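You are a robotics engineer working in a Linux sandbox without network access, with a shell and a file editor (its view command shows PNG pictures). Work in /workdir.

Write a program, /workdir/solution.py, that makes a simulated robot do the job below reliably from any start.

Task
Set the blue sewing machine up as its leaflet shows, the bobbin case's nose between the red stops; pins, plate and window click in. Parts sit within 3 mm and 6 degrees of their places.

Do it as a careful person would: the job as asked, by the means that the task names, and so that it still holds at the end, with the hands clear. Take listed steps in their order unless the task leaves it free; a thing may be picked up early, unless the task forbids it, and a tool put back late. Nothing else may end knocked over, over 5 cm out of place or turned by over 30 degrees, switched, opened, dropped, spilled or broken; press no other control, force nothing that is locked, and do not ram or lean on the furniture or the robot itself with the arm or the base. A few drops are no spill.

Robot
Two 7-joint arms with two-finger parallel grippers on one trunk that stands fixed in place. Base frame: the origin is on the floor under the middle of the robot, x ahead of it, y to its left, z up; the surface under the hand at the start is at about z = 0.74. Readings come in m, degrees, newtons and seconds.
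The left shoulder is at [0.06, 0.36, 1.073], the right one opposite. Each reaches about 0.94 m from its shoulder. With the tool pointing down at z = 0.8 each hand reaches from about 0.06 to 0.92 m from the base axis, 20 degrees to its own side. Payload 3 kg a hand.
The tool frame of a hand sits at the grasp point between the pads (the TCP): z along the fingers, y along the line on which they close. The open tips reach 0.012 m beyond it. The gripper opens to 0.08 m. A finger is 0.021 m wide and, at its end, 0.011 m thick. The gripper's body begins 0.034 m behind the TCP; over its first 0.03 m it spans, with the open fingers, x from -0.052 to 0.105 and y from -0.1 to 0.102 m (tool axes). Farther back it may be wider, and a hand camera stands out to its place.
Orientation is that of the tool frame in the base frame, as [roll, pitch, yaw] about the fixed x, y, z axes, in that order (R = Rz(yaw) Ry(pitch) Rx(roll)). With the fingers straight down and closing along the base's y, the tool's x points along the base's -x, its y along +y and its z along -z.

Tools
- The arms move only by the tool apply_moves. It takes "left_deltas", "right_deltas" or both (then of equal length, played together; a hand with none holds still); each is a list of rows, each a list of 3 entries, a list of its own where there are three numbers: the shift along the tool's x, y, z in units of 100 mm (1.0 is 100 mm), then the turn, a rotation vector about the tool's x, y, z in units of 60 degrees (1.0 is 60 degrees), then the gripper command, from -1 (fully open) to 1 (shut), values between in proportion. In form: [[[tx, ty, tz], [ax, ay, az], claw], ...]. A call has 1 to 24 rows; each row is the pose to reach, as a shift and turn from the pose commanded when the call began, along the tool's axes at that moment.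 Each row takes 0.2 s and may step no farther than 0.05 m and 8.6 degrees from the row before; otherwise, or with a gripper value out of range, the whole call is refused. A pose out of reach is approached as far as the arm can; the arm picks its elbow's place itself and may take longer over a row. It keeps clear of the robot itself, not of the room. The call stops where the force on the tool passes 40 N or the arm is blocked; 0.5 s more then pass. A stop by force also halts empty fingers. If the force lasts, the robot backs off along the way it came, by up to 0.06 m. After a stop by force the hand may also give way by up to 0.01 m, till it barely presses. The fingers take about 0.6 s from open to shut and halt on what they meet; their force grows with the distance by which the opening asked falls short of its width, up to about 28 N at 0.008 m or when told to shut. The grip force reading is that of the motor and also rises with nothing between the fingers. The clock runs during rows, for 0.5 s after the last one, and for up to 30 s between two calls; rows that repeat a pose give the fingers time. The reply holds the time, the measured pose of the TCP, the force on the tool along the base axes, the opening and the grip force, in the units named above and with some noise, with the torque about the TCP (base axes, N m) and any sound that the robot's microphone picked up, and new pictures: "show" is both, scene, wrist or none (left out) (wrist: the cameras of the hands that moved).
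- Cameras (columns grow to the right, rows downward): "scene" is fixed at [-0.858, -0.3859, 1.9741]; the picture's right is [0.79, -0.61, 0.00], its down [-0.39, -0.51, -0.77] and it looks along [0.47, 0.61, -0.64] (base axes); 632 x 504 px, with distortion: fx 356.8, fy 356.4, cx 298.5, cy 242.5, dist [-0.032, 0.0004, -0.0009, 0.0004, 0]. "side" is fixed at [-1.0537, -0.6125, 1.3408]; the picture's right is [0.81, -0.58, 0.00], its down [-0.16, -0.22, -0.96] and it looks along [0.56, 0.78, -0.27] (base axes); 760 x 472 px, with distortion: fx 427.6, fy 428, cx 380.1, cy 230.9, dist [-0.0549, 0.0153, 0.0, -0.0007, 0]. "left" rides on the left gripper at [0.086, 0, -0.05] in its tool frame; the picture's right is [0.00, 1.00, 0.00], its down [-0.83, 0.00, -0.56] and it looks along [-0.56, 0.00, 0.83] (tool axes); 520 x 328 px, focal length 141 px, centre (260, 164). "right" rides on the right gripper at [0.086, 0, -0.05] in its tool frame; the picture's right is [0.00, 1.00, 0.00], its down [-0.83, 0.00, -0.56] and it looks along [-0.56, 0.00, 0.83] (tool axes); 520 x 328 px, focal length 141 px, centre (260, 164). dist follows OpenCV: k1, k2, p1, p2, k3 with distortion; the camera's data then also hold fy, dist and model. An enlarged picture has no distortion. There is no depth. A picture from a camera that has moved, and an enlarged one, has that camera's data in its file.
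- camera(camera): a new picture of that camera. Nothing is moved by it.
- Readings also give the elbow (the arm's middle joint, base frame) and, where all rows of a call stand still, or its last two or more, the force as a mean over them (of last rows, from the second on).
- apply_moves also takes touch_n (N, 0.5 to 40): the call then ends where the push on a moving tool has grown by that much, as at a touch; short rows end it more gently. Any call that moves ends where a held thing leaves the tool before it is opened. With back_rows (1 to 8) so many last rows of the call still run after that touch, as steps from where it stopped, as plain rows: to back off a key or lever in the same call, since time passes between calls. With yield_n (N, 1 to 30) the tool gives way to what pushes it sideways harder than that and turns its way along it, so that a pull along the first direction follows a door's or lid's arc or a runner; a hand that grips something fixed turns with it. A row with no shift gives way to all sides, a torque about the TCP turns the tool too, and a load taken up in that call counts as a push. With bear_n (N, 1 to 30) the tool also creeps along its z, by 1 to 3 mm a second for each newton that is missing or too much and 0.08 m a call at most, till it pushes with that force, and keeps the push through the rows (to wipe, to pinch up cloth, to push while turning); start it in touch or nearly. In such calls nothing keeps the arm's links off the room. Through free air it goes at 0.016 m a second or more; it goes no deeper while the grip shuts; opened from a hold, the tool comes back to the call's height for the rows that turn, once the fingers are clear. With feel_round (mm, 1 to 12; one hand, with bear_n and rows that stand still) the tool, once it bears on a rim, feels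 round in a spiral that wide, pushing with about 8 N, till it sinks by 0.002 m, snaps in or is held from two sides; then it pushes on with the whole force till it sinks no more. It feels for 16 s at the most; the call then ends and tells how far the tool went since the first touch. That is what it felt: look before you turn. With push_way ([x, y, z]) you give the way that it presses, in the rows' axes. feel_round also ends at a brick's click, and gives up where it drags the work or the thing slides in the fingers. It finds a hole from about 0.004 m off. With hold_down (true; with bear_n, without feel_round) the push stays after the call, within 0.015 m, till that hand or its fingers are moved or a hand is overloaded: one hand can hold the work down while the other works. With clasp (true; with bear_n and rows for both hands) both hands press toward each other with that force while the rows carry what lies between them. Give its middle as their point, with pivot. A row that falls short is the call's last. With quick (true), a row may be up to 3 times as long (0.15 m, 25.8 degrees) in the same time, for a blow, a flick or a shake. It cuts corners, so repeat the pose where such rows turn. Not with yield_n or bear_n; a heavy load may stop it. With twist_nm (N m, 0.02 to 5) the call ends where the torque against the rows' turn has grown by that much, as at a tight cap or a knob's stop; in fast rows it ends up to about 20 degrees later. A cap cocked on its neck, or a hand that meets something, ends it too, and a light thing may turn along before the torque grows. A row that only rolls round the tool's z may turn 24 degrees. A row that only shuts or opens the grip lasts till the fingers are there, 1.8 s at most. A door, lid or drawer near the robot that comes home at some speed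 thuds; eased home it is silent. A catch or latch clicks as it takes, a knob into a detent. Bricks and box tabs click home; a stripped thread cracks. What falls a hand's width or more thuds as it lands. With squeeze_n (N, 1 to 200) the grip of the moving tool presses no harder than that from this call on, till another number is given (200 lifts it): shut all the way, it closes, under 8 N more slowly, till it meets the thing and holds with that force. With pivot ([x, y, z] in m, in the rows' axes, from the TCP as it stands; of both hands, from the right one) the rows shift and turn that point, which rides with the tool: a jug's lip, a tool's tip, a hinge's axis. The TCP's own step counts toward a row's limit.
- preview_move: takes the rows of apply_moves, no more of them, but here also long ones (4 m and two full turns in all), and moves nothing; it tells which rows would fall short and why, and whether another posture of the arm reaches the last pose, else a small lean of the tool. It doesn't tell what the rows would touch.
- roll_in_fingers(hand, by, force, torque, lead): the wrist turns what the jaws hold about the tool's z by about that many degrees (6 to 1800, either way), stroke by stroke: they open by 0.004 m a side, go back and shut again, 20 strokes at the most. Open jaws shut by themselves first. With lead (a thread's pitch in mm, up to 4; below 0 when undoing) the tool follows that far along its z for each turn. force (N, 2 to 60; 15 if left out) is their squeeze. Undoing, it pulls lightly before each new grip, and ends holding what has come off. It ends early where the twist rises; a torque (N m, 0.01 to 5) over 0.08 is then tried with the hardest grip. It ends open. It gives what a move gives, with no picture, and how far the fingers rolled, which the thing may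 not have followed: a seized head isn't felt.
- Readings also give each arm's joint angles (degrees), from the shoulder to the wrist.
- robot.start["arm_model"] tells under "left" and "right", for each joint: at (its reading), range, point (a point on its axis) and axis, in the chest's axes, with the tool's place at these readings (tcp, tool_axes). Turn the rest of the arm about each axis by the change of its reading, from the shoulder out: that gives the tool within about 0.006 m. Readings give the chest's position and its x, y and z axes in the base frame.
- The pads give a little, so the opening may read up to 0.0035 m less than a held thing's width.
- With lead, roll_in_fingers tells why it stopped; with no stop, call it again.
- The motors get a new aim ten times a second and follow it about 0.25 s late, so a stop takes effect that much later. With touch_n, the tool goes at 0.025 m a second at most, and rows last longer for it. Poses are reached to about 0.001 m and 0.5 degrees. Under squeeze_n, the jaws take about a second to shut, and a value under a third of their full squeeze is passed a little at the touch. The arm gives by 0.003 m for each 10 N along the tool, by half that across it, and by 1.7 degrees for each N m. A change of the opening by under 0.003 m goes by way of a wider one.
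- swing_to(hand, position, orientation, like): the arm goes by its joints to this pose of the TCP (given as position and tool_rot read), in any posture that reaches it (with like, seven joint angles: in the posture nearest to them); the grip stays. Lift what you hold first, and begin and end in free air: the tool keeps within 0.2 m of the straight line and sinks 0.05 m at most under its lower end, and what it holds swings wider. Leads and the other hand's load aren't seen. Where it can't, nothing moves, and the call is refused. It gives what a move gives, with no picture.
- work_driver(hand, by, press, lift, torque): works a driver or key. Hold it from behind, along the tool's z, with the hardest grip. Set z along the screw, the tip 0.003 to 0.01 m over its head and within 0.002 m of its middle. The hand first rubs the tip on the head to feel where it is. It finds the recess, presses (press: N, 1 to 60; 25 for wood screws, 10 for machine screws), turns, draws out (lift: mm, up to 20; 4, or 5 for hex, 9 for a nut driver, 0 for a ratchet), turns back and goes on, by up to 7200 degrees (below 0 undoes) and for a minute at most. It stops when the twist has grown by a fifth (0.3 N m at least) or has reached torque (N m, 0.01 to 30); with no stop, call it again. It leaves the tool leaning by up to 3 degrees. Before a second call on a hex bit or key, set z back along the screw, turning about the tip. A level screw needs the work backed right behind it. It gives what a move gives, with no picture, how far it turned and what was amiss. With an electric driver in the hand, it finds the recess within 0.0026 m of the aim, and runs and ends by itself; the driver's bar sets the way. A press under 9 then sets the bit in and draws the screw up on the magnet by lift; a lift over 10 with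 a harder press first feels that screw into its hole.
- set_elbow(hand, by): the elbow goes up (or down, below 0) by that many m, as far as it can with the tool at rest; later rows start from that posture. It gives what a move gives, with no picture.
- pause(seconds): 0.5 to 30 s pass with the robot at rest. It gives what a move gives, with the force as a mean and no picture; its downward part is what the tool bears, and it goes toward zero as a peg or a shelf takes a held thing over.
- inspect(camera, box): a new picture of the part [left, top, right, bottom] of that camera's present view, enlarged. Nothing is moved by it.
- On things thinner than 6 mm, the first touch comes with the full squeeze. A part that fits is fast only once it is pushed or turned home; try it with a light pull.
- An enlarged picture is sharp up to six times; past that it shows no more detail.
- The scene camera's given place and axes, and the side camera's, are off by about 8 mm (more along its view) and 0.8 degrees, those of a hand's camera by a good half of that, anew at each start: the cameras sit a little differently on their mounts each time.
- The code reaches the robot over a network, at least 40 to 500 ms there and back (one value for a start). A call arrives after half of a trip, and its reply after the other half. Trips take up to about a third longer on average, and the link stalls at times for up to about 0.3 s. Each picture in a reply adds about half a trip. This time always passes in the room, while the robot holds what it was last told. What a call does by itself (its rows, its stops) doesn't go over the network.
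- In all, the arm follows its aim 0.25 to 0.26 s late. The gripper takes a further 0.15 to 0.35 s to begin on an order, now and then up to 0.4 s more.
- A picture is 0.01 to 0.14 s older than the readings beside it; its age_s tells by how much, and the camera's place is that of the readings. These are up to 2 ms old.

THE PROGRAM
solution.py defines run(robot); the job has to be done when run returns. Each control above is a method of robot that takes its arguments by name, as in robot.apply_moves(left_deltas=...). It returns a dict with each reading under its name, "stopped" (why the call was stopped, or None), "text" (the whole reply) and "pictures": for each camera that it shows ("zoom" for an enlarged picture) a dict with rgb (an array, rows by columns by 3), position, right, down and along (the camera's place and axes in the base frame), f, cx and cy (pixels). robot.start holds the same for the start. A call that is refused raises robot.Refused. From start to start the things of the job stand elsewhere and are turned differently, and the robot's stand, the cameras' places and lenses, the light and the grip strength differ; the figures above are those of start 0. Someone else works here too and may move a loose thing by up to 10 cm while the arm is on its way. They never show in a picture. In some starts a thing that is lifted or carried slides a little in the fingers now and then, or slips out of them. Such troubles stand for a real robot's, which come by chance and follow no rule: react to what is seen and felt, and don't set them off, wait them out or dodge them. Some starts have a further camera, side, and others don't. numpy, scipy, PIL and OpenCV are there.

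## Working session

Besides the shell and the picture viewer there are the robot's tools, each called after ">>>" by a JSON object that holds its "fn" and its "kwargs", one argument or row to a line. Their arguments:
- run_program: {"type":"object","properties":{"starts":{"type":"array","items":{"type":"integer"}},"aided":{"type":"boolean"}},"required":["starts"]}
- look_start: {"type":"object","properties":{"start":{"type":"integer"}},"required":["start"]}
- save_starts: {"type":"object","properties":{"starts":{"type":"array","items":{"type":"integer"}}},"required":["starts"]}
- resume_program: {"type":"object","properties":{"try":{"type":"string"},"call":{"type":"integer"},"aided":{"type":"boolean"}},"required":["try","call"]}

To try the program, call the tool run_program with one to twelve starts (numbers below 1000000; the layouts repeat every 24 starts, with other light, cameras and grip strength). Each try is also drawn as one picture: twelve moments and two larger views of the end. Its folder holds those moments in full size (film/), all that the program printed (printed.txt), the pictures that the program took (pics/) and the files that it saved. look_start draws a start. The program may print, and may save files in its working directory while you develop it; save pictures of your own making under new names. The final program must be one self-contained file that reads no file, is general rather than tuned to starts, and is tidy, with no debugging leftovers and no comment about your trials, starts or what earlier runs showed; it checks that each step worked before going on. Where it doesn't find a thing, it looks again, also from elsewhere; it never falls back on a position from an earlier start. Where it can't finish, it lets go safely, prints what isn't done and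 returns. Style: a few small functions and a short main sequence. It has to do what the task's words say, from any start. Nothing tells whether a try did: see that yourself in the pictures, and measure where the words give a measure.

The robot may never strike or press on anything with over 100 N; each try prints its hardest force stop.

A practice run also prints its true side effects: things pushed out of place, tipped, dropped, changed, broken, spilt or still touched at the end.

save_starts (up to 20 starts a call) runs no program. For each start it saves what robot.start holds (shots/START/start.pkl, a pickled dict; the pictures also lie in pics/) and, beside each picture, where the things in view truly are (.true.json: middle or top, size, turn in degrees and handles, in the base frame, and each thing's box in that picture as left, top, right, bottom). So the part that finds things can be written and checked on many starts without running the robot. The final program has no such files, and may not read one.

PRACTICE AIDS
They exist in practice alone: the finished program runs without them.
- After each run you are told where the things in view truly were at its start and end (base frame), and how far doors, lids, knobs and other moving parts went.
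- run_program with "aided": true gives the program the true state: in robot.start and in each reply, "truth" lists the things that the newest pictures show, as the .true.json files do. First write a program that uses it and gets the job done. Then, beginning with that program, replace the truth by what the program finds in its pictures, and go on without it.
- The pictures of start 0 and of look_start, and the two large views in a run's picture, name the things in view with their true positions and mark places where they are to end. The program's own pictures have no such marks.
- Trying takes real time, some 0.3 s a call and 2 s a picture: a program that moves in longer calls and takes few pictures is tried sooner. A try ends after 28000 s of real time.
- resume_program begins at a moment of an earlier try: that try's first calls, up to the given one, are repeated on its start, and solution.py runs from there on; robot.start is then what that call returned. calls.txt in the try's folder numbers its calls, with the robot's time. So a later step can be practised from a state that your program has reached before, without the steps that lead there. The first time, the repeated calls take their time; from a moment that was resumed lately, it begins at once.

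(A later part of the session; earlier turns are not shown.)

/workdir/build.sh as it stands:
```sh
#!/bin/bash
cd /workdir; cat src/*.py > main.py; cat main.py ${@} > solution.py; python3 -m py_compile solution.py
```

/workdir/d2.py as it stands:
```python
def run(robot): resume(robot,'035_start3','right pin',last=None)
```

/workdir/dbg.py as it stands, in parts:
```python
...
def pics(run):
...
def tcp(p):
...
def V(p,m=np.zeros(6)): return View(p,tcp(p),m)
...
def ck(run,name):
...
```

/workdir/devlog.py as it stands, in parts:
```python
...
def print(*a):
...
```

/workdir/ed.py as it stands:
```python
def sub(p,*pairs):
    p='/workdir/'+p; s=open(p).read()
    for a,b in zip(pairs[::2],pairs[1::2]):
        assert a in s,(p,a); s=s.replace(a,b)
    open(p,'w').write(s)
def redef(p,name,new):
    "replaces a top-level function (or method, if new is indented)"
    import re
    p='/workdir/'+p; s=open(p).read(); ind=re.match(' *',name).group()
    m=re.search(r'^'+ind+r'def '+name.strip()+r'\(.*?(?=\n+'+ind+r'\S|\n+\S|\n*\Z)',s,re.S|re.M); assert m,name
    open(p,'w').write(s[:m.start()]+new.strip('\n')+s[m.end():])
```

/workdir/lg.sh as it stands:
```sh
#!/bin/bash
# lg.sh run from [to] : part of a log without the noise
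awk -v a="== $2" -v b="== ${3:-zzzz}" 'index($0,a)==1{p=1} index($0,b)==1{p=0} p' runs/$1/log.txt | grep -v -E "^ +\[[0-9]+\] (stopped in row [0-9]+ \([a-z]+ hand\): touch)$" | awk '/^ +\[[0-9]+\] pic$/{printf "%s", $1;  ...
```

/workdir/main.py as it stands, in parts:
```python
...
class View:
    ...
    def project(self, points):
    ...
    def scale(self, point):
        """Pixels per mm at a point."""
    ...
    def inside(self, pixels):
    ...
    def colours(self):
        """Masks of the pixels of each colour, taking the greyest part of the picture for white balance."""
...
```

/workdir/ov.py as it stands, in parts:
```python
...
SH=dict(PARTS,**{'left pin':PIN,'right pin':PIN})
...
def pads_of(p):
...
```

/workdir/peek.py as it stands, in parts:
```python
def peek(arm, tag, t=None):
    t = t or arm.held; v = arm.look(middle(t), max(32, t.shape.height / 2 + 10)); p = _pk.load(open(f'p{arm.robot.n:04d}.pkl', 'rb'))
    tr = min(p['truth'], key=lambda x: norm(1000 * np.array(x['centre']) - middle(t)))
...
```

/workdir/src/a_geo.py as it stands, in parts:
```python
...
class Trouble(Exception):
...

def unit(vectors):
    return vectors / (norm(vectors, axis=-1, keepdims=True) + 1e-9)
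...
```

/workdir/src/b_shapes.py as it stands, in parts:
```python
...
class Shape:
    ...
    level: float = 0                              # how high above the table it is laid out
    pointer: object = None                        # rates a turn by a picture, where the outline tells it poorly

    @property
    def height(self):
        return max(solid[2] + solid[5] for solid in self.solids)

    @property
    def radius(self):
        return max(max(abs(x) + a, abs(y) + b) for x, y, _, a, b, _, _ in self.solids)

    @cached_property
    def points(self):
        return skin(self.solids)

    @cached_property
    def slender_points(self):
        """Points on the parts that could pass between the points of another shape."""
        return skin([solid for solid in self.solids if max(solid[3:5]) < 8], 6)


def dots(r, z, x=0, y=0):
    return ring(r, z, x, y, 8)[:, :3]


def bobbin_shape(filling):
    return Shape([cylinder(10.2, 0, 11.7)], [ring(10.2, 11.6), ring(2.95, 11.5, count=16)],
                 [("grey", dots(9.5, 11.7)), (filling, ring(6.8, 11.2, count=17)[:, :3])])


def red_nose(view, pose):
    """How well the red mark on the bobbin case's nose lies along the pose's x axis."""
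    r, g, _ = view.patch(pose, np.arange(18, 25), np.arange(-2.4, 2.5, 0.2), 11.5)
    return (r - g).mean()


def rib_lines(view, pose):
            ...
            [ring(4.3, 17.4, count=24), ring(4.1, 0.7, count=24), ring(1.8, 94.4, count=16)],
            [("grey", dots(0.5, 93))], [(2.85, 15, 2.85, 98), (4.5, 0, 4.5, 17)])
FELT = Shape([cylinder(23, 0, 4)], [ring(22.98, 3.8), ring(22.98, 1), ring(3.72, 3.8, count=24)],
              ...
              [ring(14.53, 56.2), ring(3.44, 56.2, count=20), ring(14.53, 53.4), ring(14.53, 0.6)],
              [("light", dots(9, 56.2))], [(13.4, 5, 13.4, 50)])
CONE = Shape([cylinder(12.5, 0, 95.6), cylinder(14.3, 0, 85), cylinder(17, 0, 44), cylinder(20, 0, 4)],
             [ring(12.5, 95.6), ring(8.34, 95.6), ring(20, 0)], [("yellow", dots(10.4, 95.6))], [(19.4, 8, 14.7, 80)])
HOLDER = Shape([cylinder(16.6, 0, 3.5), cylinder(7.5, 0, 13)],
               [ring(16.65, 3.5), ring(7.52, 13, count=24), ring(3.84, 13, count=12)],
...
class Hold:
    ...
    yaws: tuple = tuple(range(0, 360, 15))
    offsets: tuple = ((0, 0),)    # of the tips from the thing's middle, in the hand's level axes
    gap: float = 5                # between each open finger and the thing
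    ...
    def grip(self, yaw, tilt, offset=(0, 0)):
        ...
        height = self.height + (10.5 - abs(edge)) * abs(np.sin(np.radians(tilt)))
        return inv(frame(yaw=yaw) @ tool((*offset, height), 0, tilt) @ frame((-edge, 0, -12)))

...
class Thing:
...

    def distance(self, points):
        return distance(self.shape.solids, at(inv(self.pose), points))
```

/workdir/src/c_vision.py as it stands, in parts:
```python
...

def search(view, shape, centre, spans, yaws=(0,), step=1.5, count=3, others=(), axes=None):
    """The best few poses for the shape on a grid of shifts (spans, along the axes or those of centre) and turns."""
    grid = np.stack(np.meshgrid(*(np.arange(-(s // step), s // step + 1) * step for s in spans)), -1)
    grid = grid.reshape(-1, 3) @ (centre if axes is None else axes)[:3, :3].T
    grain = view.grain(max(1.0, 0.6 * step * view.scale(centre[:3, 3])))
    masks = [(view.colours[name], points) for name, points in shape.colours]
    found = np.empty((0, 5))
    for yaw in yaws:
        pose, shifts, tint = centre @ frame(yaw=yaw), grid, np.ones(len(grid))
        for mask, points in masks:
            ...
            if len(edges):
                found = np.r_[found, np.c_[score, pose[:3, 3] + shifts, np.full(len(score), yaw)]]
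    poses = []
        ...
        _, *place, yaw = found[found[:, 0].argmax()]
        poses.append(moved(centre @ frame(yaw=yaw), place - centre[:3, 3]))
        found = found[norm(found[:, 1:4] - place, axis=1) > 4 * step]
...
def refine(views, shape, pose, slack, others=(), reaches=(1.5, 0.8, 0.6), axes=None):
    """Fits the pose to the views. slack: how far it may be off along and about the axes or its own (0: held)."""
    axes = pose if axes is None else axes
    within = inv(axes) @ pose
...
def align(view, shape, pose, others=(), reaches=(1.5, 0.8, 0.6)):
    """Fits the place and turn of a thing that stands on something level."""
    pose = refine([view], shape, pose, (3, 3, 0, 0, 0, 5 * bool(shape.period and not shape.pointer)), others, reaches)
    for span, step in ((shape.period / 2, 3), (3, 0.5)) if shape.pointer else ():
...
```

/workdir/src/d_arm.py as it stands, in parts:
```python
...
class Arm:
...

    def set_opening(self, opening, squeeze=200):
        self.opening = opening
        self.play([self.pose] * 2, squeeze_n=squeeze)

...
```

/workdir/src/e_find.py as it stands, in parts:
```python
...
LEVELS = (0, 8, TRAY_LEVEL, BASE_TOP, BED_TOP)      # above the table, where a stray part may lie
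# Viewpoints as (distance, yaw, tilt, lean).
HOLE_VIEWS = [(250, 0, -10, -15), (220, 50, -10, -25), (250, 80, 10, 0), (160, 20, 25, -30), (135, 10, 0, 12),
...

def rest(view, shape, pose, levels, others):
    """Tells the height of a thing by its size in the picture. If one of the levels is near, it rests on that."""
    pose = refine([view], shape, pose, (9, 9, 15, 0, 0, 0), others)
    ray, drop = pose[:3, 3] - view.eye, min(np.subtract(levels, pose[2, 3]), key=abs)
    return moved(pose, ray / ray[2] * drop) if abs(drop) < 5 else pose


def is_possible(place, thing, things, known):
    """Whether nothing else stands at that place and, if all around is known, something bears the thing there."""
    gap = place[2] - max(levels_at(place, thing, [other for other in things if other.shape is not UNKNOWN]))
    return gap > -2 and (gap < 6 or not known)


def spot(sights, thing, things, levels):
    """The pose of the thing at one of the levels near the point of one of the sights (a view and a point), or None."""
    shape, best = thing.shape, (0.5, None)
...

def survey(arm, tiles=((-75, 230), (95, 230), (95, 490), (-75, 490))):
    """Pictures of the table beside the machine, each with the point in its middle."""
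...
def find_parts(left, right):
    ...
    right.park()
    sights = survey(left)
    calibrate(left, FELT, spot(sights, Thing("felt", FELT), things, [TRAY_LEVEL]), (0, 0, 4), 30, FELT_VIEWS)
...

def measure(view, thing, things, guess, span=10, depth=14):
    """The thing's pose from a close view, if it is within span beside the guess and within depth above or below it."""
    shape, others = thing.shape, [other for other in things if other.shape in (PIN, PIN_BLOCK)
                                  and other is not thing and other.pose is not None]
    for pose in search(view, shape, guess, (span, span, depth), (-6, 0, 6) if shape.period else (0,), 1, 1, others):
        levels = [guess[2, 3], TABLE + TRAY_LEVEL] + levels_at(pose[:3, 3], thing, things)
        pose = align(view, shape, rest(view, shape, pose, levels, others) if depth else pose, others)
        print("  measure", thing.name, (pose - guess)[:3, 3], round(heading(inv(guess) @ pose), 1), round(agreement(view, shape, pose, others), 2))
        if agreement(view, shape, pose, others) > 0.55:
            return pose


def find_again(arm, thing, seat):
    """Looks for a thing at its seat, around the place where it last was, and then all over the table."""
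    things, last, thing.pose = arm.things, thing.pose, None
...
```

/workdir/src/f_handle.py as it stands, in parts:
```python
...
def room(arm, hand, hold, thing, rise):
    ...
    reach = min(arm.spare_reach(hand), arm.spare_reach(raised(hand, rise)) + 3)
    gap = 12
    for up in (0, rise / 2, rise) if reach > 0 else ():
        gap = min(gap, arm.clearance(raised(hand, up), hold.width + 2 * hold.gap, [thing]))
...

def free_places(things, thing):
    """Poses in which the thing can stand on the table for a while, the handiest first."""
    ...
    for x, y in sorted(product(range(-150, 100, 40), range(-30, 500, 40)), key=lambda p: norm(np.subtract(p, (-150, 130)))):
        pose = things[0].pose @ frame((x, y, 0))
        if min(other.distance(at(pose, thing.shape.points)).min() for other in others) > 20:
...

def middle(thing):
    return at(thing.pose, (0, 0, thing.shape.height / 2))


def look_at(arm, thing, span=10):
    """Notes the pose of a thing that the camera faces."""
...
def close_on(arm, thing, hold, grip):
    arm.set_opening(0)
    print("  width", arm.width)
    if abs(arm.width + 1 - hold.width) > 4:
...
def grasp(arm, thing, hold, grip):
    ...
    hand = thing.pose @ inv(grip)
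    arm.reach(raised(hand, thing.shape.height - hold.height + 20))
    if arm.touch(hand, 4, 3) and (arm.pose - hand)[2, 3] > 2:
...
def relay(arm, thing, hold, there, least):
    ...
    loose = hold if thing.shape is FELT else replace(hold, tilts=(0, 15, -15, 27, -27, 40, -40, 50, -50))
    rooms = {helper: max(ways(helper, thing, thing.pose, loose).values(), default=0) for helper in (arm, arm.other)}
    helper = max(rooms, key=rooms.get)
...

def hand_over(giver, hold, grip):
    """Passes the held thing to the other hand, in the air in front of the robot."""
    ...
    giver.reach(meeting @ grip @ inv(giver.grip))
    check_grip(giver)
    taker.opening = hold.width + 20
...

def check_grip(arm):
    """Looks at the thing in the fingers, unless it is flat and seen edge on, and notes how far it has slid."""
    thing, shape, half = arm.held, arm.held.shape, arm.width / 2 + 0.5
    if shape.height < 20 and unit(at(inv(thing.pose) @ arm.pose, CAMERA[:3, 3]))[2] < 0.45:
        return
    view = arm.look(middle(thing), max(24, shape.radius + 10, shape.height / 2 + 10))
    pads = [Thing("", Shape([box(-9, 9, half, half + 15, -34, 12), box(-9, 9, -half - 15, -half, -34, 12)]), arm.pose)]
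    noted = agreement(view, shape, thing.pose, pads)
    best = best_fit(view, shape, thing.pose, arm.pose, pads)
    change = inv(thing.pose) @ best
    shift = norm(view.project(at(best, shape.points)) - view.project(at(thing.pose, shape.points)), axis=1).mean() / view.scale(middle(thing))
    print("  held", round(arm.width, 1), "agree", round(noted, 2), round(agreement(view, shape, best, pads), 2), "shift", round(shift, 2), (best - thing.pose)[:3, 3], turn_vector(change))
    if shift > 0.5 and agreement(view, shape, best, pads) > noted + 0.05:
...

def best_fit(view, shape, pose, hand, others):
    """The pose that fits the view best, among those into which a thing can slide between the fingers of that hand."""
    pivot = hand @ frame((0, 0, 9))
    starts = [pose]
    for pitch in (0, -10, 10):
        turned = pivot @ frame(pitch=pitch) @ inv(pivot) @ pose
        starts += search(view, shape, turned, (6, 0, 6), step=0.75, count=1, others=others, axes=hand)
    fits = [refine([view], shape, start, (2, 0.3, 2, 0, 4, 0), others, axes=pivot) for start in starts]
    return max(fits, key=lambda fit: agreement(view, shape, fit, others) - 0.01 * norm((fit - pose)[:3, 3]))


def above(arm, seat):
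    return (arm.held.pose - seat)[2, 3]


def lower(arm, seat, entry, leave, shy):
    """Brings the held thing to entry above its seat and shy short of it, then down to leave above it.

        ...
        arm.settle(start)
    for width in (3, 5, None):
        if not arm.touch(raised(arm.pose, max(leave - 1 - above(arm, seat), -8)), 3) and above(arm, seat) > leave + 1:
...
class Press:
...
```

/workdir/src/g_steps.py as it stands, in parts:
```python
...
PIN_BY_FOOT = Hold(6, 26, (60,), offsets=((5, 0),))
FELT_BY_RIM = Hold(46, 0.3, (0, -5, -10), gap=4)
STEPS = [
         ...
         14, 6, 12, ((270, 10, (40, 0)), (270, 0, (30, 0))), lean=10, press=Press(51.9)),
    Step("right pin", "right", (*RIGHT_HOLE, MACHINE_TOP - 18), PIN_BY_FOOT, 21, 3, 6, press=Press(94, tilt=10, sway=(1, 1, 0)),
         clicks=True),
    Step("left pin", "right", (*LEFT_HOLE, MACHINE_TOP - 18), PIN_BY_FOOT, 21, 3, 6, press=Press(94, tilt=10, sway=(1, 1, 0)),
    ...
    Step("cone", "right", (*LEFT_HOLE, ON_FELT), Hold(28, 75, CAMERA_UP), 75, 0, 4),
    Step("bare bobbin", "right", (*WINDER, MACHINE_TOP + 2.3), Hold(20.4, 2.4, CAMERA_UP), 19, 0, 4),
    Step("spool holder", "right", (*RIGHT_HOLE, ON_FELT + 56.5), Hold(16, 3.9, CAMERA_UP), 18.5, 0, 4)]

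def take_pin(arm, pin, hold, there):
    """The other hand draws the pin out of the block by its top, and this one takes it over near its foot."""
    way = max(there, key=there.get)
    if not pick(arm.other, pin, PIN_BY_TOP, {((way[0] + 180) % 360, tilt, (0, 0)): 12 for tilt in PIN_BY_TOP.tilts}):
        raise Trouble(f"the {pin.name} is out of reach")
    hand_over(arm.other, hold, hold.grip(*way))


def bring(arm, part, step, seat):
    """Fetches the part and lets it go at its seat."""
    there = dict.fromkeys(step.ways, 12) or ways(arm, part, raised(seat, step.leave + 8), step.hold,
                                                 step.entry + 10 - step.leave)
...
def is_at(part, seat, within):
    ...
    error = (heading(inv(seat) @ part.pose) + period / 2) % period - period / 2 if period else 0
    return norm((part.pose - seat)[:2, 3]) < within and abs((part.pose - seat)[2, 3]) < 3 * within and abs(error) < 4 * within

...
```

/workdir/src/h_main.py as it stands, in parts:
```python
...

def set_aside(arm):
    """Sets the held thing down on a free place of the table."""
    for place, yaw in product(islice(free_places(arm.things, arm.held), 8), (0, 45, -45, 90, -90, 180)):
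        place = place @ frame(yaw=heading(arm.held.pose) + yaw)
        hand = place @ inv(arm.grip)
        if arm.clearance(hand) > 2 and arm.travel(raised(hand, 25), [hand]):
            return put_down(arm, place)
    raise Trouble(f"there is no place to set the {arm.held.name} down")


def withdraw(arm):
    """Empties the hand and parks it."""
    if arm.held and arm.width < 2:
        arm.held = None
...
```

```bash
cd /workdir && cp -r src src_037 && python3 - <<'E'
from ed import *
# ---- shapes
sub('src/b_shapes.py',
'''    pointer: object = None                        # rates a turn by a picture, where the outline tells it poorly
''','''    pointer: object = None                        # rates a turn by a picture, where the outline tells it poorly
    lying: tuple = ()                             # fallen over: its axis' height at the foot, its slope, its colour
''',
'''    @cached_property
    def points(self):
        return skin(self.solids)
''','''    @cached_property
    def points(self):
        return skin(self.solids)

    @property
    def postures(self):
        """The ways it can rest on a level surface, as poses."""
        fallen = self.lying and [frame((-self.height / 2, 0, self.lying[0]), pitch=90 + self.lying[1])]
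        return [np.eye(4), *fallen]

    def middle(self, pose):
        return at(pose, (0, 0, self.height / 2))

    def sole(self, pose):
        """The point of the surface under it."""
        return np.r_[self.middle(pose)[:2], pose[2, 3] - (self.lying[0] if is_lying(pose) else 0)]

    def turned(self, pose, yaw):
        """The pose turned about the vertical through the middle."""
        return frame(self.middle(pose), yaw) @ frame(-self.middle(pose)) @ pose

    def colours_at(self, pose):
        axis = line((0, 0, 0), (0, 0, self.height), 8)[:, :3]
        return [(self.lying[2], axis)] if self.lying and is_lying(pose) else self.colours
''',
'''[ring(10.2, 11.6), ring(2.95, 11.5, count=16)],''','''
                 [ring(10.15, 11.6), ring(8.6, 11.6, count=20), ring(4.8, 11.6, count=12), ring(3, 11.5, count=12)],''',
'Shape([cylinder(10.2, 0, 11.7)], \n','Shape([cylinder(10.2, 0, 11.7)],\n',
'''[(2.85, 15, 2.85, 98), (4.5, 0, 4.5, 17)])''','''[(2.85, 15, 2.85, 98), (4.5, 0, 4.5, 17)], lying=(4.9, 1.3, "grey"))''',
'''[(13.4, 5, 13.4, 50)])''','''[(13.4, 5, 13.4, 50)], lying=(14.5, 0, "teal"))''',
'''[("yellow", dots(10.4, 95.6))], [(19.4, 8, 14.7, 80)])''','''[("yellow", dots(10.4, 95.6))],
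             [(19.4, 8, 14.7, 80)], lying=(20.1, 4, "teal"))''',
'''        return inv(frame(yaw=yaw) @ tool((*offset, height), 0, tilt) @ frame((-edge, 0, -12)))''',
'''        place = (offset[0] if tilt >= 0 else -offset[0], offset[1], height)
        return inv(frame(yaw=yaw) @ tool(place, 0, tilt) @ frame((-edge, 0, -12)))''',
'''# of the tips from the thing's middle, in the hand's level axes''','''# of the tips beyond and beside the thing's middle''',
'''    def distance(self, points):
        return distance(self.shape.solids, at(inv(self.pose), points))''','''    @property
    def middle(self):
        return self.shape.middle(self.pose)

    def distance(self, points):
        return distance(self.shape.solids, at(inv(self.pose), points))''')
sub('src/a_geo.py','''def unit(vectors):''','''def is_lying(pose):
    return abs(pose[2, 2]) < 0.5


def unit(vectors):''')
# ---- vision
sub('src/c_vision.py',
'''def search(view, shape, centre, spans, yaws=(0,), step=1.5, count=3, others=(), axes=None):
    """The best few poses for the shape on a grid of shifts (spans, along the axes or those of centre) and turns."""''',
'''def search(view, shape, centre, spans, yaws=(0,), step=1.5, count=3, others=(), axes=np.eye(4)):
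    """The best few poses for the shape on a grid of shifts (spans, along the axes) and turns from centre."""''',
'''(centre if axes is None else axes)[:3, :3].T''','''axes[:3, :3].T''',
'''for name, points in shape.colours]''','''for name, points in shape.colours_at(centre)]''',
'''pose, shifts, tint = centre @ frame(yaw=yaw), grid''','''pose, shifts, tint = shape.turned(centre, yaw), grid''',
'''np.c_[score, pose[:3, 3] + shifts, np.full''','''np.c_[score, shape.middle(pose) + shifts, np.full''',
'''moved(centre @ frame(yaw=yaw), place - centre[:3, 3])''','''moved(shape.turned(centre, yaw), place - shape.middle(centre))''',
'''along and about the axes or its own (0: held)."""
    axes = pose if axes is None else axes''','''along and about the axes (0: held)."""
    axes = frame(shape.middle(pose)) if axes is None else axes''',
'''    pose = refine([view], shape, pose, (3, 3, 0, 0, 0, 5 * bool(shape.period and not shape.pointer)), others, reaches)''',
'''    has_turn = is_lying(pose) or shape.period > 0 and not shape.pointer
    pose = refine([view], shape, pose, (3, 3, 0, 0, 0, 5 * has_turn), others, reaches)''')
# ---- find
redef('src/e_find.py','rest','''
def rest(view, shape, pose, levels, others):
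    """Tells the height of a thing by its size in the picture. If one of the levels is near, it rests on that."""
    pose = refine([view], shape, pose, (9, 9, 15, 0, 0, 0), others)
    ray, drop = shape.middle(pose) - view.eye, min(np.subtract(levels, shape.sole(pose)[2]), key=abs)
    return moved(pose, ray / ray[2] * drop) if abs(drop) < 5 else pose
''')
redef('src/e_find.py','is_possible','''
def is_possible(place, thing, things, known):
    """Whether nothing else stands at that place and, if all around is known, something bears the thing there."""
    others = [other for other in things if other is not thing and other.pose is not None and other.shape is not UNKNOWN]
    gap = place[2] - max(levels_at(place, thing, others))
    return gap > -2 and (gap < 6 or not known) and all(
        norm((other.middle - place)[:2]) > 12 for other in others if other.shape.radius < 30)
''')
redef('src/e_find.py','spot','''
def spot(sights, thing, things, levels, postures=(np.eye(4),)):
    """The pose of the thing at one of the levels near the point of one of the sights (a view and a point), or None."""
    shape, best = thing.shape, (0.5, None)
    for (view, point), level, posture in product(sights, levels, postures):
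        size, period = (shape.height / 2, 360) if is_lying(posture) else (shape.radius, shape.period or 1)
        step = 1.5 if size < 25 else 2.5
        yaws = np.arange(0, period, np.degrees(2 * step / max(size, 25)))
        for pose in search(view, shape, frame((*point[:2], TABLE + level)) @ posture, (160, 160, 0), yaws, step, 4):
            if is_possible(shape.sole(pose), thing, things, len(levels) > 1):
                pose = align(view, shape, pose, reaches=(1.3 * step, 1, 0.8))
                score = agreement(view, shape, refine([view], shape, pose, (3, 3, 5, 0, 0, 0), reaches=(1,)))
                best = max(best, (score, pose), key=lambda item: item[0])
    print("spot", thing.name, round(best[0], 2), None if best[1] is None else (best[1][:3, 3].round(), is_lying(best[1])))
    return best[1]
''')
redef('src/e_find.py','measure','''
def measure(view, thing, things, guess, span=10, depth=14):
    """The thing's pose from a close view, if it is within span beside the guess and within depth above or below it."""
    shape = thing.shape
    others = [other for other in things
              if other.shape in (PIN, PIN_BLOCK) and other is not thing and other.pose is not None]
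    yaws = range(-6, 7, 2) if is_lying(guess) else (-6, 0, 6) if shape.period else (0,)
    for pose in search(view, shape, guess, (span, span, depth), yaws, 1, 1, others):
        levels = [shape.sole(guess)[2], TABLE + TRAY_LEVEL] + levels_at(shape.sole(pose), thing, things)
        pose = align(view, shape, rest(view, shape, pose, levels, others) if depth else pose, others)
        print("  measure", thing.name, (pose - guess)[:3, 3], round(heading(inv(guess) @ pose), 1), round(agreement(view, shape, pose, others), 2))
        if agreement(view, shape, pose, others) > 0.55:
            return pose
''')
redef('src/e_find.py','find_again','''
def find_near(arm, thing, place, postures):
    """Looks for the thing around the place, with the nearer hand that gets there."""
    point = np.r_[place[:2], TABLE]
    for looker in sorted((arm, arm.other), key=lambda a: norm(a.shoulder - point)):
        looker.other.park()
        if view := overview(looker, point, 115):
            return spot([(view, point)], thing, arm.things, LEVELS, postures)


def find_anywhere(arm, thing, last, postures):
    """Looks for the thing around the pose where it last was, and then all over the table."""
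    pose = None if last is None else find_near(arm, thing, thing.shape.middle(last), postures)
    for looker, tiles in zip(sorted((arm, arm.other), key=lambda a: -a.sign), (LEFT_TILES + FAR_TILES, RIGHT_TILES)):
        for tile in tiles if pose is None else ():
            looker.other.park()
            if (pose := spot(survey(looker, [tile]), thing, arm.things, LEVELS, postures)) is not None:
                break
    return pose


def find_in_block(arm, pin):
    """The pin's pose if it stands in its block."""
    block = next(thing for thing in arm.things if thing.shape is PIN_BLOCK)
    block.pose = find_anywhere(arm, block, block.pose, block.shape.postures)
    for y in (-27.5, 27.5) if block.pose is not None else ():
        pose = block.pose @ frame((0, y, 6))
        if view := overview(arm if arm.sign > 0 else arm.other, PIN.middle(pose), 60, 250):
            if (pose := measure(view, pin, arm.things, pose, 6, 0)) is not None:
                return pose


def find_again(arm, thing, seat):
    """Looks for a thing at its seat if it last was there, and otherwise wherever it may have got to."""
    shape, last, thing.pose = thing.shape, thing.pose, None
    if last is not None and norm((last - seat)[:2, 3]) < 40:
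        if view := overview(arm, shape.middle(seat), max(shape.radius, shape.height / 2) + 25, 200 + shape.height / 2):
            thing.pose = measure(view, thing, arm.things, seat, 15, 0)
    if thing.pose is None and shape is PIN and last is not None and last[2, 3] < TABLE + 25 and not is_lying(last):
        thing.pose = find_in_block(arm, thing)
    if thing.pose is None:
        thing.pose = find_anywhere(arm, thing, last, shape.postures[shape is PIN:])
''')
sub('src/e_find.py','''def survey(arm, tiles=((-75, 230), (95, 230), (95, 490), (-75, 490))):''','''def survey(arm, tiles):''',
'sights = survey(left)','sights = survey(left, LEFT_TILES)',
'''# Viewpoints as''','''# The middles of the pictures that cover the table, in the machine's axes.
LEFT_TILES = [(-75, 230), (95, 230), (95, 490), (-75, 490)]
FAR_TILES = [(-120, 60), (-20, 360), (190, 300), (0, 640)]
RIGHT_TILES = [(-120, -100), (-40, -300), (180, 60), (180, -160)]
# Viewpoints as''')
# ---- handling
sub('src/f_handle.py','''def middle(thing):
    return at(thing.pose, (0, 0, thing.shape.height / 2))


''','','middle(thing)','thing.middle',
'''    gap = 12
    for up in''','''    gap = 12 if at(hand, fingers(hold.width + 2 * hold.gap))[:, 2].min() > TABLE else -1
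    for up in''',
'''    arm.set_opening(0)
    print''','''    if arm.set_opening(0):
        arm.set_opening(0)
    print''',
'''raised(hand, thing.shape.height - hold.height + 20))''','''raised(hand, at(thing.pose, thing.shape.points)[:, 2].max() - hand[2, 3] + 35))''',
'''    rooms = {helper: max(''','''    if is_lying(thing.pose):
        loose = replace(hold, tilts=(-70, -78, 65), offsets=((3, 0),))
    rooms = {helper: max(''',
'''    for width in (3, 5, None):''','''    for width in (3, 5, 8, None):''')
sub('src/d_arm.py','''        self.play([self.pose] * 2, squeeze_n=squeeze)''','''        return self.play([self.pose] * 2)''','opening, squeeze=200','opening')
redef('src/f_handle.py','hand_over','''
def bearing(grip):
    """The heading of a tilted hand's fingers in the axes of the thing that it holds."""
    return np.degrees(np.arctan2(grip[2, 1], grip[2, 0]))


def hand_over(giver, hold, grip):
    """Passes the held round thing to the other hand, which faces the giver in the air in front of the robot."""
    thing, taker = giver.held, giver.other
    giver.grip = giver.grip @ frame(yaw=bearing(giver.grip) - bearing(grip) + 180)
    tilt = np.degrees(np.arccos(giver.grip[2, :3] @ grip[2, :3])) / 2
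    meeting = tool(at(giver.things[0].pose, (-130, 200, 300)), -90 * taker.sign, tilt)
    giver.reach(meeting @ grip @ inv(giver.grip))
    check_grip(giver)
    taker.opening = hold.width + 20
    hand = thing.pose @ inv(grip)
    taker.reach(hand @ frame((0, 0, -90)))
    taker.go(hand @ frame((0, 0, -25)))
    taker.touch(hand, 4, 3)
    taker.settle(hand, 0.7, 1)
    close_on(taker, thing, hold, grip)
    giver.held = None
    giver.set_opening(hold.width + 20)
    giver.go(giver.pose @ frame((0, 0, -90)))
    giver.park()
''')
redef('src/f_handle.py','check_grip','''
def check_grip(arm):
    """Looks at the thing in the fingers, unless it is flat and seen edge on, and notes how far it has slid."""
    thing, shape, half = arm.held, arm.held.shape, arm.width / 2 + 0.5
    if shape.height < 20 and unit(at(inv(thing.pose) @ arm.pose, CAMERA[:3, 3]))[2] < 0.45:
        return
    view = arm.look(thing.middle, max(24, shape.radius + 10, shape.height / 2 + 10))
    pads = [Thing("", Shape([box(-9, 9, half, half + 15, -34, 12), box(-9, 9, -half - 15, -half, -34, 12)]), arm.pose)]
    best = best_fit(view, shape, thing.pose, arm.pose, pads)
    print("  held", round(arm.width, 1), "agree", round(agreement(view, shape, thing.pose, pads), 2), round(agreement(view, shape, best, pads), 2), "shift 0", (best - thing.pose)[:3, 3], turn_vector(inv(thing.pose) @ best))
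    thing.pose, arm.grip = best, inv(arm.pose) @ best
''')
redef('src/f_handle.py','best_fit','''
def best_fit(view, shape, pose, hand, others):
    """The pose into which a thing has slid between the fingers of that hand; the noted one unless the view is clear."""
    pivot = hand @ frame((0, 0, 9))
    unslid = refine([view], shape, pose, (0, 1, 0, 0, 0, 0), others, axes=pivot)
    starts = [unslid]
    for pitch in (0, -10, 10):
        turned = pivot @ frame(pitch=pitch) @ inv(pivot) @ unslid
        starts += search(view, shape, turned, (6, 0, 6), step=0.75, count=1, others=others, axes=hand)

    def merit(fit):
        shift = norm(at(fit, shape.points) - at(unslid, shape.points), axis=1).mean()
        return agreement(view, shape, fit, others) - 0.02 * shift

    best = max((refine([view], shape, start, (2, 0.3, 2, 0, 4, 0), others, axes=pivot) for start in starts), key=merit)
    return best if merit(best) > merit(unslid) + 0.04 else pose
''')
# ---- steps
redef('src/g_steps.py','take_pin','''
def take_pin(arm, pin, hold, there):
    """The other hand takes the pin by its top, and this one takes it over near its foot."""
    by_top = LYING_PIN if is_lying(pin.pose) else PIN_BY_TOP
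    if not pick(arm.other, pin, by_top, ways(arm.other, pin, pin.pose, by_top)):
        by_foot = replace(by_top, height=22)
        if not pick(arm, pin, by_foot, ways(arm, pin, pin.pose, by_foot)):
            raise Trouble(f"neither hand can get at the {pin.name}")
        hand_over(arm, PIN_BY_TOP, PIN_BY_TOP.grip(0, 45, (3, 0)))
    hand_over(arm.other, hold, hold.grip(*max(there, key=there.get)))
''')
sub('src/g_steps.py','''FELT_BY_RIM =''','''LYING_PIN = Hold(6, 70, (90, -90), offsets=((2.2, 0),), edge=0)
PIN_PRESS = Press(94, tilt=10, sway=(1, 1, 0))
FELT_BY_RIM =''','''press=Press(94, tilt=10, sway=(1, 1, 0)),
         clicks=True''','press=PIN_PRESS, clicks=True',
'''Hold(20.4, 2.4, CAMERA_UP), 19, 0, 4),''','''Hold(20.4, 2.4, CAMERA_UP), 19, 0, 4,
         press=Press(11.7, 10, sway=(1, 1, 0))),''','MACHINE_TOP + 2.3','MACHINE_TOP + 2.8',
'''    return norm((part.pose - seat)[:2, 3]) < within and abs((part.pose - seat)[2, 3]) < 3 * within and abs(error) < 4 * within''',
'''    x, y, z = (part.pose - seat)[:3, 3]
    return max(np.hypot(x, y), abs(z) / 3, abs(error) / 4) < within and not is_lying(part.pose)''')
redef('src/h_main.py','set_aside','''
def set_aside(arm):
    """Sets the held thing down on a free place of the table; a pin is laid down."""
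    posture = frame(yaw=heading(arm.held.pose))
    if arm.held.shape is PIN:
        posture = raised(PIN.postures[1], 14) @ frame(yaw=-bearing(arm.grip))
    for place, yaw in product(islice(free_places(arm.things, arm.held, posture), 8), (0, 45, -45, 90, -90, 180)):
        place = arm.held.shape.turned(place, yaw)
        hand = place @ inv(arm.grip)
        if arm.clearance(hand) > 2 and arm.travel(raised(hand, 25), [hand]):
            return put_down(arm, place)
    raise Trouble(f"there is no place to set the {arm.held.name} down")
''')
sub('src/f_handle.py','def free_places(things, thing):','def free_places(things, thing, posture=np.eye(4)):','pose = things[0].pose @ frame((x, y, 0))','pose = things[0].pose @ frame((x, y, 0)) @ posture')
sub('peek.py','middle(t)','t.middle')
E
./build.sh devlog.py d1.py; cat > t29.py <<'E'
from ov import *
for run,n in (('036_start3',248),('036_start3',256),('036_start3',264),('037_start3',249),('037_start3',264),('037_start3',292),('037_start3',307),('037_start3',336),('037_start3',372),('037_start3',448),('037_start3',499),('037_start3',526)):
    p=load(run,n); v=V(p,p['mount']); sh=SH[p['held']]; P=p['things'][p['held']]; o=pads_of(p)
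    B=best_fit(v,sh,P,tcp(p),o)
    tr=min(p['truth'],key=lambda x:norm(1000*np.array(x['centre'])-sh.middle(P)))
    print(n,p['held'],'true-noted',1000*np.array(tr['centre'])-sh.middle(P),'fit-noted',sh.middle(B)-sh.middle(P),turn_vector(inv(P)@B),round(agreement(v,sh,B,o),2))
E
python3 t29.py; python3 ov.py 037_3:437:spool 037_3:461:spool 037_3:467:cone 037_3:488:cone
```

```text
248 right pin true-noted [ 0.54  1.01 -0.4 ] fit-noted [0. 0. 0.] [-0. -0. -0.] 0.54
256 right pin true-noted [-0.3   6.3  -1.15] fit-noted [-0.05  2.54 -1.03] [-1.01 -1.76 -0.01] 0.48
264 right pin true-noted [ 5.06 -3.41  1.  ] fit-noted [ 4.21 -2.91  0.07] [-0.08 -0.14 -0.  ] 0.63
249 right pin true-noted [ 1.11 -0.29  0.58] fit-noted [0. 0. 0.] [ 0. -0. -0.] 0.44
264 right pin true-noted [ 1.63 -1.01  1.81] fit-noted [0. 0. 0.] [-0.  0.  0.] 0.58
292 left pin true-noted [-0.67 -0.79  0.63] fit-noted [0. 0. 0.] [ 0. -0. -0.] 0.3
307 left pin true-noted [-1.67  0.76 -1.79] fit-noted [0. 0. 0.] [-0.  0.  0.] 0.55
336 left felt true-noted [-0.3  -0.13  0.1 ] fit-noted [ 0.06 -0.47  0.62] [-0.   -0.47 -0.  ] 0.82
372 left felt true-noted [-0.92 -0.01  1.3 ] fit-noted [ 0.28 -0.15  0.7 ] [ 0.   -0.37  0.  ] 0.72
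448 spool true-noted [ 0.43  0.15 -0.69] fit-noted [0. 0. 0.] [ 0.  0. -0.] 0.78
499 cone true-noted [-0.69 -1.23 -0.31] fit-noted [0. 0. 0.] [-0.  0.  0.] 0.84
526 bare bobbin true-noted [ 0.29 -0.42 -0.25] fit-noted [-0.2  -1.15 -1.23] [-6.64  0.02  0.01] 0.62
```

View /workdir/v/a.png

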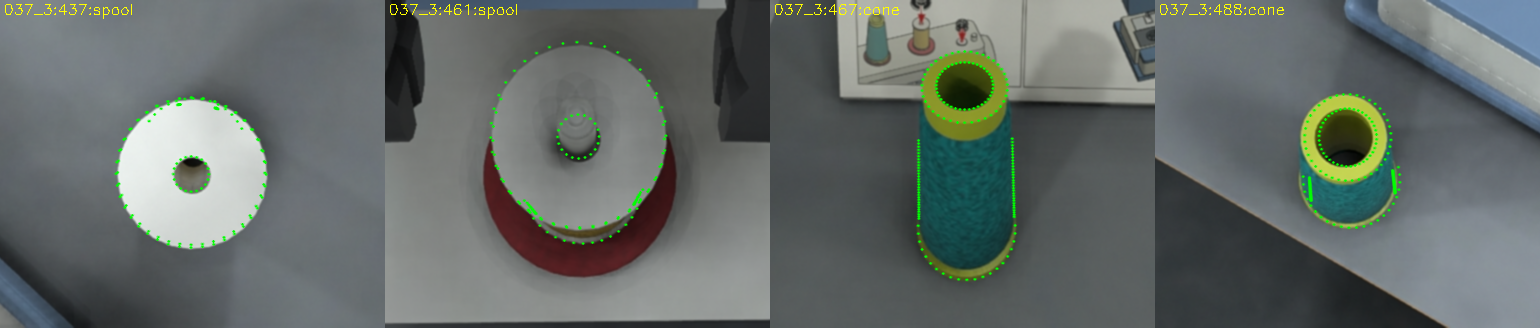

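```bash
cd /workdir && python3 - <<'E'
from ed import *
sub('src/f_handle.py','''        return agreement(view, shape, fit, others) - 0.02 * shift''','''        return agreement(view, shape, fit, others) - 0.02 * shift - 0.005 * norm(turn_vector(inv(pose) @ fit))''','(-130, 200, 300)','(-90, 260, 230)')
E
./build.sh devlog.py d1.py; ./lg.sh 035_start0 "left pin" | tail -12; cat > t30.py <<'E'
from ov import *
ims=[]
for run in ('035_start0','035_start3','035_start5'):
    P=pics('runs/'+run); L,R,T=ck(run,'hook')
    best=None
    for p in P:
        if p['cam']!='left' and p['n']>60: continue
        v=V(p,p['mount']); c=T['spool'].middle; u=v.project(c)
        if v.inside(u) and (c-v.eye)@v.pose[:3,2]>0:
            d=unit(v.eye-c); s=v.scale(c)*np.hypot(*d[:2])
            if best is None or s>best[0]: best=(s,v,u,p['n'])
    s,v,u,n=best; r=int(45*v.scale(c)); x,y=u.astype(int); 
    a=np.clip(v.rgb,0,255).astype(np.uint8)[max(0,y-r):y+r,max(0,x-r):x+r,::-1]; ims.append(cv2.resize(a[::-1,::-1],(300,300)))
    print(run,n,v.rgb[y,x],{k:int(m[y,x]) for k,m in v.colours.items()})
tile(ims,3)
E
python3 t30.py; ls runs/035_start0/p0[3-9]*
```

```text
Trying again: the left pin is not where it should be.
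  left way (150, 40, (0, 0)) 12.0 (150, 40, (0, 0)) 12
[326]  measure left pin [ 7.54  7.37 31.68] 0.0 0.24
Trying again: the left pin is not where it should be.
  left way (150, 40, (0, 0)) 12.0 (150, 40, (0, 0)) 12
[333]  measure left pin [ 1.71  8.58 33.17] 0.0 0.2
Trying again: the left pin is not where it should be.
  left way (150, 40, (0, 0)) 12.0 (150, 40, (0, 0)) 12
[340]  measure left pin [ 7.63  8.13 35.68] 0.0 0.23
Trying again: the left pin is not where it should be.
Stopped: the left pin could not be fitted. Not fitted: left pin, left felt, right felt, spool, cone, bare bobbin, spool holder.
== end: call 343, clock 689, cpu 133
035_start0 10 [150.73 148.65 137.21] {'red': 0, 'teal': 0, 'yellow': 0, 'blue': 0, 'wood': 0, 'dark': 0, 'grey': 1, 'light': 1}
035_start3 7 [153.12 157.24 153.07] {'red': 0, 'teal': 0, 'yellow': 0, 'blue': 0, 'wood': 0, 'dark': 0, 'grey': 1, 'light': 1}
035_start5 7 [74.62 59.86 15.24] {'red': 0, 'teal': 0, 'yellow': 1, 'blue': 0, 'wood': 1, 'dark': 1, 'grey': 0, 'light': 0}
runs/035_start0/p0302.pkl
runs/035_start0/p0319.pkl
runs/035_start0/p0326.pkl
runs/035_start0/p0333.pkl
runs/035_start0/p0340.pkl
```

View /workdir/v/a.png

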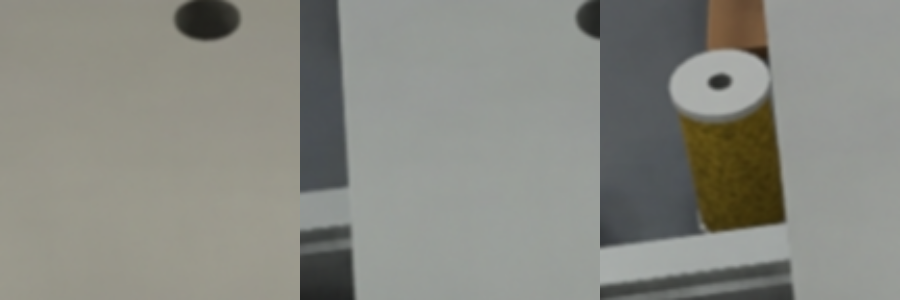

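```bash
cd /workdir && sed -i 's/lying=(14.5, 0, "teal")/lying=(14.5, 0, "yellow")/' src/b_shapes.py && echo "def run(robot): resume(robot,'035_start0','right pin',last=None)" > d2.py; ./build.sh devlog.py d1.py d2.py
```

```text
(no output)
```

>>> {"fn": "resume_program", "kwargs": {
  "try": "035_start0",
  "call": 263
}}

```text
start 0: the program ran to its end; ended at 1388 s after 466 calls; force stops 0; side effects: none; picture: runs/038_start0/film.png
truly, at the start (base frame, m): rotary hook middle [0.564, 0.068, 0.746], turned -2.0 degrees; bobbin case middle [0.568, 0.171, 0.746], turned 163.0 degrees; wound bobbin middle [0.561, 0.228, 0.746], turned -105.0 degrees; bare bobbin middle [0.564, 0.324, 0.746], turned -115.0 degrees; flat-bed attachment middle [0.812, 0.263, 0.766], turned 92.0 degrees; spool felt middle [0.69, 0.18, 0.755], turned -90.0 degrees; spool felt middle [0.69, 0.11, 0.755], turned -90.0 degrees; sewing cone middle [0.804, 0.398, 0.788], turned 13.0 degrees; thread spool middle [0.712, 0.015, 0.768], turned 77.0 degrees; spool holder middle [0.63, 0.004, 0.746], turned -112.0 degrees; hook plate middle [0.69, 0.315, 0.755], turned -90.0 degrees; bobbin window middle [0.69, 0.235, 0.758], turned -90.0 degrees; spool pin middle [0.837, 0.102, 0.793], turned -86.0 degrees; spool pin middle [0.84, 0.047, 0.793], turned -86.0 degrees; blue sewing machine stitch dial middle [0.665, -0.312, 0.875], turned to 0.0 degrees (shut 0.0, open 240.0); blue sewing machine handwheel middle [0.708, -0.374, 0.925], turned to 0.0 degrees (shut 0.0, open 360.0)
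truly, at the end (base frame, m): rotary hook middle [0.639, -0.095, 0.793], turned 0.0 degrees; bobbin case middle [0.645, -0.096, 0.797], turned -89.0 degrees; wound bobbin middle [0.64, -0.096, 0.8], turned -134.0 degrees; bare bobbin middle [0.697, -0.328, 0.989], turned -56.0 degrees; flat-bed attachment middle [0.585, -0.125, 0.786], turned 90.0 degrees; spool felt middle [0.709, -0.18, 0.982], turned -120.0 degrees; spool felt middle [0.71, -0.26, 0.982], turned 89.0 degrees; sewing cone middle [0.71, -0.18, 1.032], turned 89.0 degrees; thread spool middle [0.711, -0.26, 1.012], turned -138.0 degrees; spool holder middle [0.63, 0.004, 0.746], turned -112.0 degrees; hook plate middle [0.636, -0.095, 0.812], turned -90.0 degrees; bobbin window middle [0.637, -0.095, 0.817], turned -90.0 degrees; spool pin middle [0.71, -0.18, 1.009], turned 61.0 degrees; spool pin middle [0.711, -0.26, 1.01], turned 87.0 degrees; blue sewing machine handwheel middle [0.708, -0.374, 0.925], turned to -0.0 degrees (shut 0.0, open 360.0); blue sewing machine stitch dial middle [0.665, -0.312, 0.875], turned to 0.0 degrees (shut 0.0, open 240.0)
truly, parts that move: blue sewing machine stitch dial turns from 0 (shut) to 240 (open) degrees: 0 at the start, 0 to 0 on the way, 0 at the end; blue sewing machine handwheel turns from 0 (shut) to 360 (open) degrees: 0 at the start, 0 to 0 on the way, -0 at the end
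Trying again: the bare bobbin is not home.
Trying again: the bare bobbin was not found.
Trying again: the bare bobbin was not found.
Trying again: the bare bobbin was not found.
Trying again: the bare bobbin was not found.
Stopped: the bare bobbin could not be fitted
```

```bash
cd /workdir; ./sm.sh 038
```

```text
-- 038_start0
right pin 263 m(-1.9,0.1,0;-0;0.8) h(0.5>0.7;-0.1,-3,-0.6) h(0.6>0.6;0,0,0) L(-0.4,0.1,15.9) L(-0.9,0.3,1.6) SNAP P(0.3) 
left pin  305 m(-2,-0.3,0;-0;0.8) h(0.5>0.5;0,0,0) h(0.5>0.7;-0.2,0.3,-1.2) L(-0,0.2,13.1) SNAP L(-0,0.5,-0.6) 
left felt 345 m(0.3,0.4,0;0;0.93) h(0.7>0.8;0.2,-0.1,0.4) PUT m(-1.5,0.3,0;-0;0.98) h(0.3>0.8;1.2,0,0.2) L(0.3,-0.3,34.2) m(-0.3,-0.3,-0.7;-0;0.88) 
ight felt 388 m(0.4,0.6,0;0;0.94) h(0.8>0.8;0,0,0) L(-0.1,-0.1,34.3) m(0.5,-0.1,-0.7;-0;0.89) 
spool     412 m(-0.1,-0.4,0;0;0.93) h(0.7>0.8;-0.6,0.2,0.5) PUT m(-0.2,-1,0;-0;0.99) h(0.9>0.9;0,0,0) L(0.5,-0.2,-0.2) m(0.9,-0.1,0;-0;0.87) 
cone      455 m(-0.2,-0.4,0;0;0.96) h(0.9>0.9;0,0,0) PUT m(0.6,0.8,0;-0;0.79) h(0.9>0.9;0,0,0) L(-0.1,0.2,0.1) m(-0.2,-0.3,0;-0;0.96) 
re bobbin 497 m(-0.4,0.1,0;-0;0.86) h(0.5>0.6;0.2,0.1,0.8) L(0.3,0.1,1) P(2.2) P(3.8) P(3.1) !!the bare bobbin is not home. m(-0.4,0,0;-0;0.5) sbare bobbin 0.5 None sbare bobbin 0.5 None sbare bobbin 0.5 None sbare bobbin 0.5 None sbare bobbin 0.5 None sbare bobbin 0.5 None sbare bobbin 0.5 None sbare bobbin 0.5 None sbare bobbin 0.5 None sbare bobbin 0.5 None sbare bobbin 0.5 None sbare bobbin 0.5 None sbare bobbin 0.5 None !!the bare bobbin was not found. sbare bobbin 0.5 None sbare bobbin 0.5 None sbare bobbin 0.5 None sbare bobbin 0.5 None sbare bobbin 0.5 None sbare bobbin 0.5 None sbare bobbin 0.5 None sbare bobbin 0.5 None sbare bobbin 0.5 None sbare bobbin 0.5 None sbare bobbin 0.5 None sbare bobbin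 0.5 None !!the bare bobbin was not found. sbare bobbin 0.5 None sbare bobbin 0.5 None sbare bobbin 0.5 None sbare bobbin 0.5 None sbare bobbin 0.5 None sbare bobbin 0.5 None sbare bobbin 0.5 None sbare bobbin 0.5 None sbare bobbin 0.5 None sbare bobbin 0.5 None sbare bobbin 0.5 None sbare bobbin 0.5 None !!the bare bobbin was not found. sbare bobbin 0.5 None sbare bobbin 0.5 None sbare bobbin 0.5 None sbare bobbin 0.5 None sbare bobbin 0.5 None sbare bobbin 0.5 None sbare bobbin 0.5 None sbare bobbin 0.5 None sbare bobbin 0.5 None sbare bobbin 0.5 None sbare bobbin 0.5 None sbare bobbin 0.5 None !!the bare bobbin was not found. sbare bobbin 0.5 None sbare bobbin 0.5 None sbare bobbin 0.5 None sbare bobbin 0.5 None sbare bobbin 0.5 None sbare bobbin 0.5 None sbare bobbin 0.5 None sbare bobbin 0.5 None sbare bobbin 0.5 None sbare bobbin 0.5 None sbare bobbin 0.5 None sbare bobbin 0.5 None !!the bare bobbin could not be fitted 
end       729 
```

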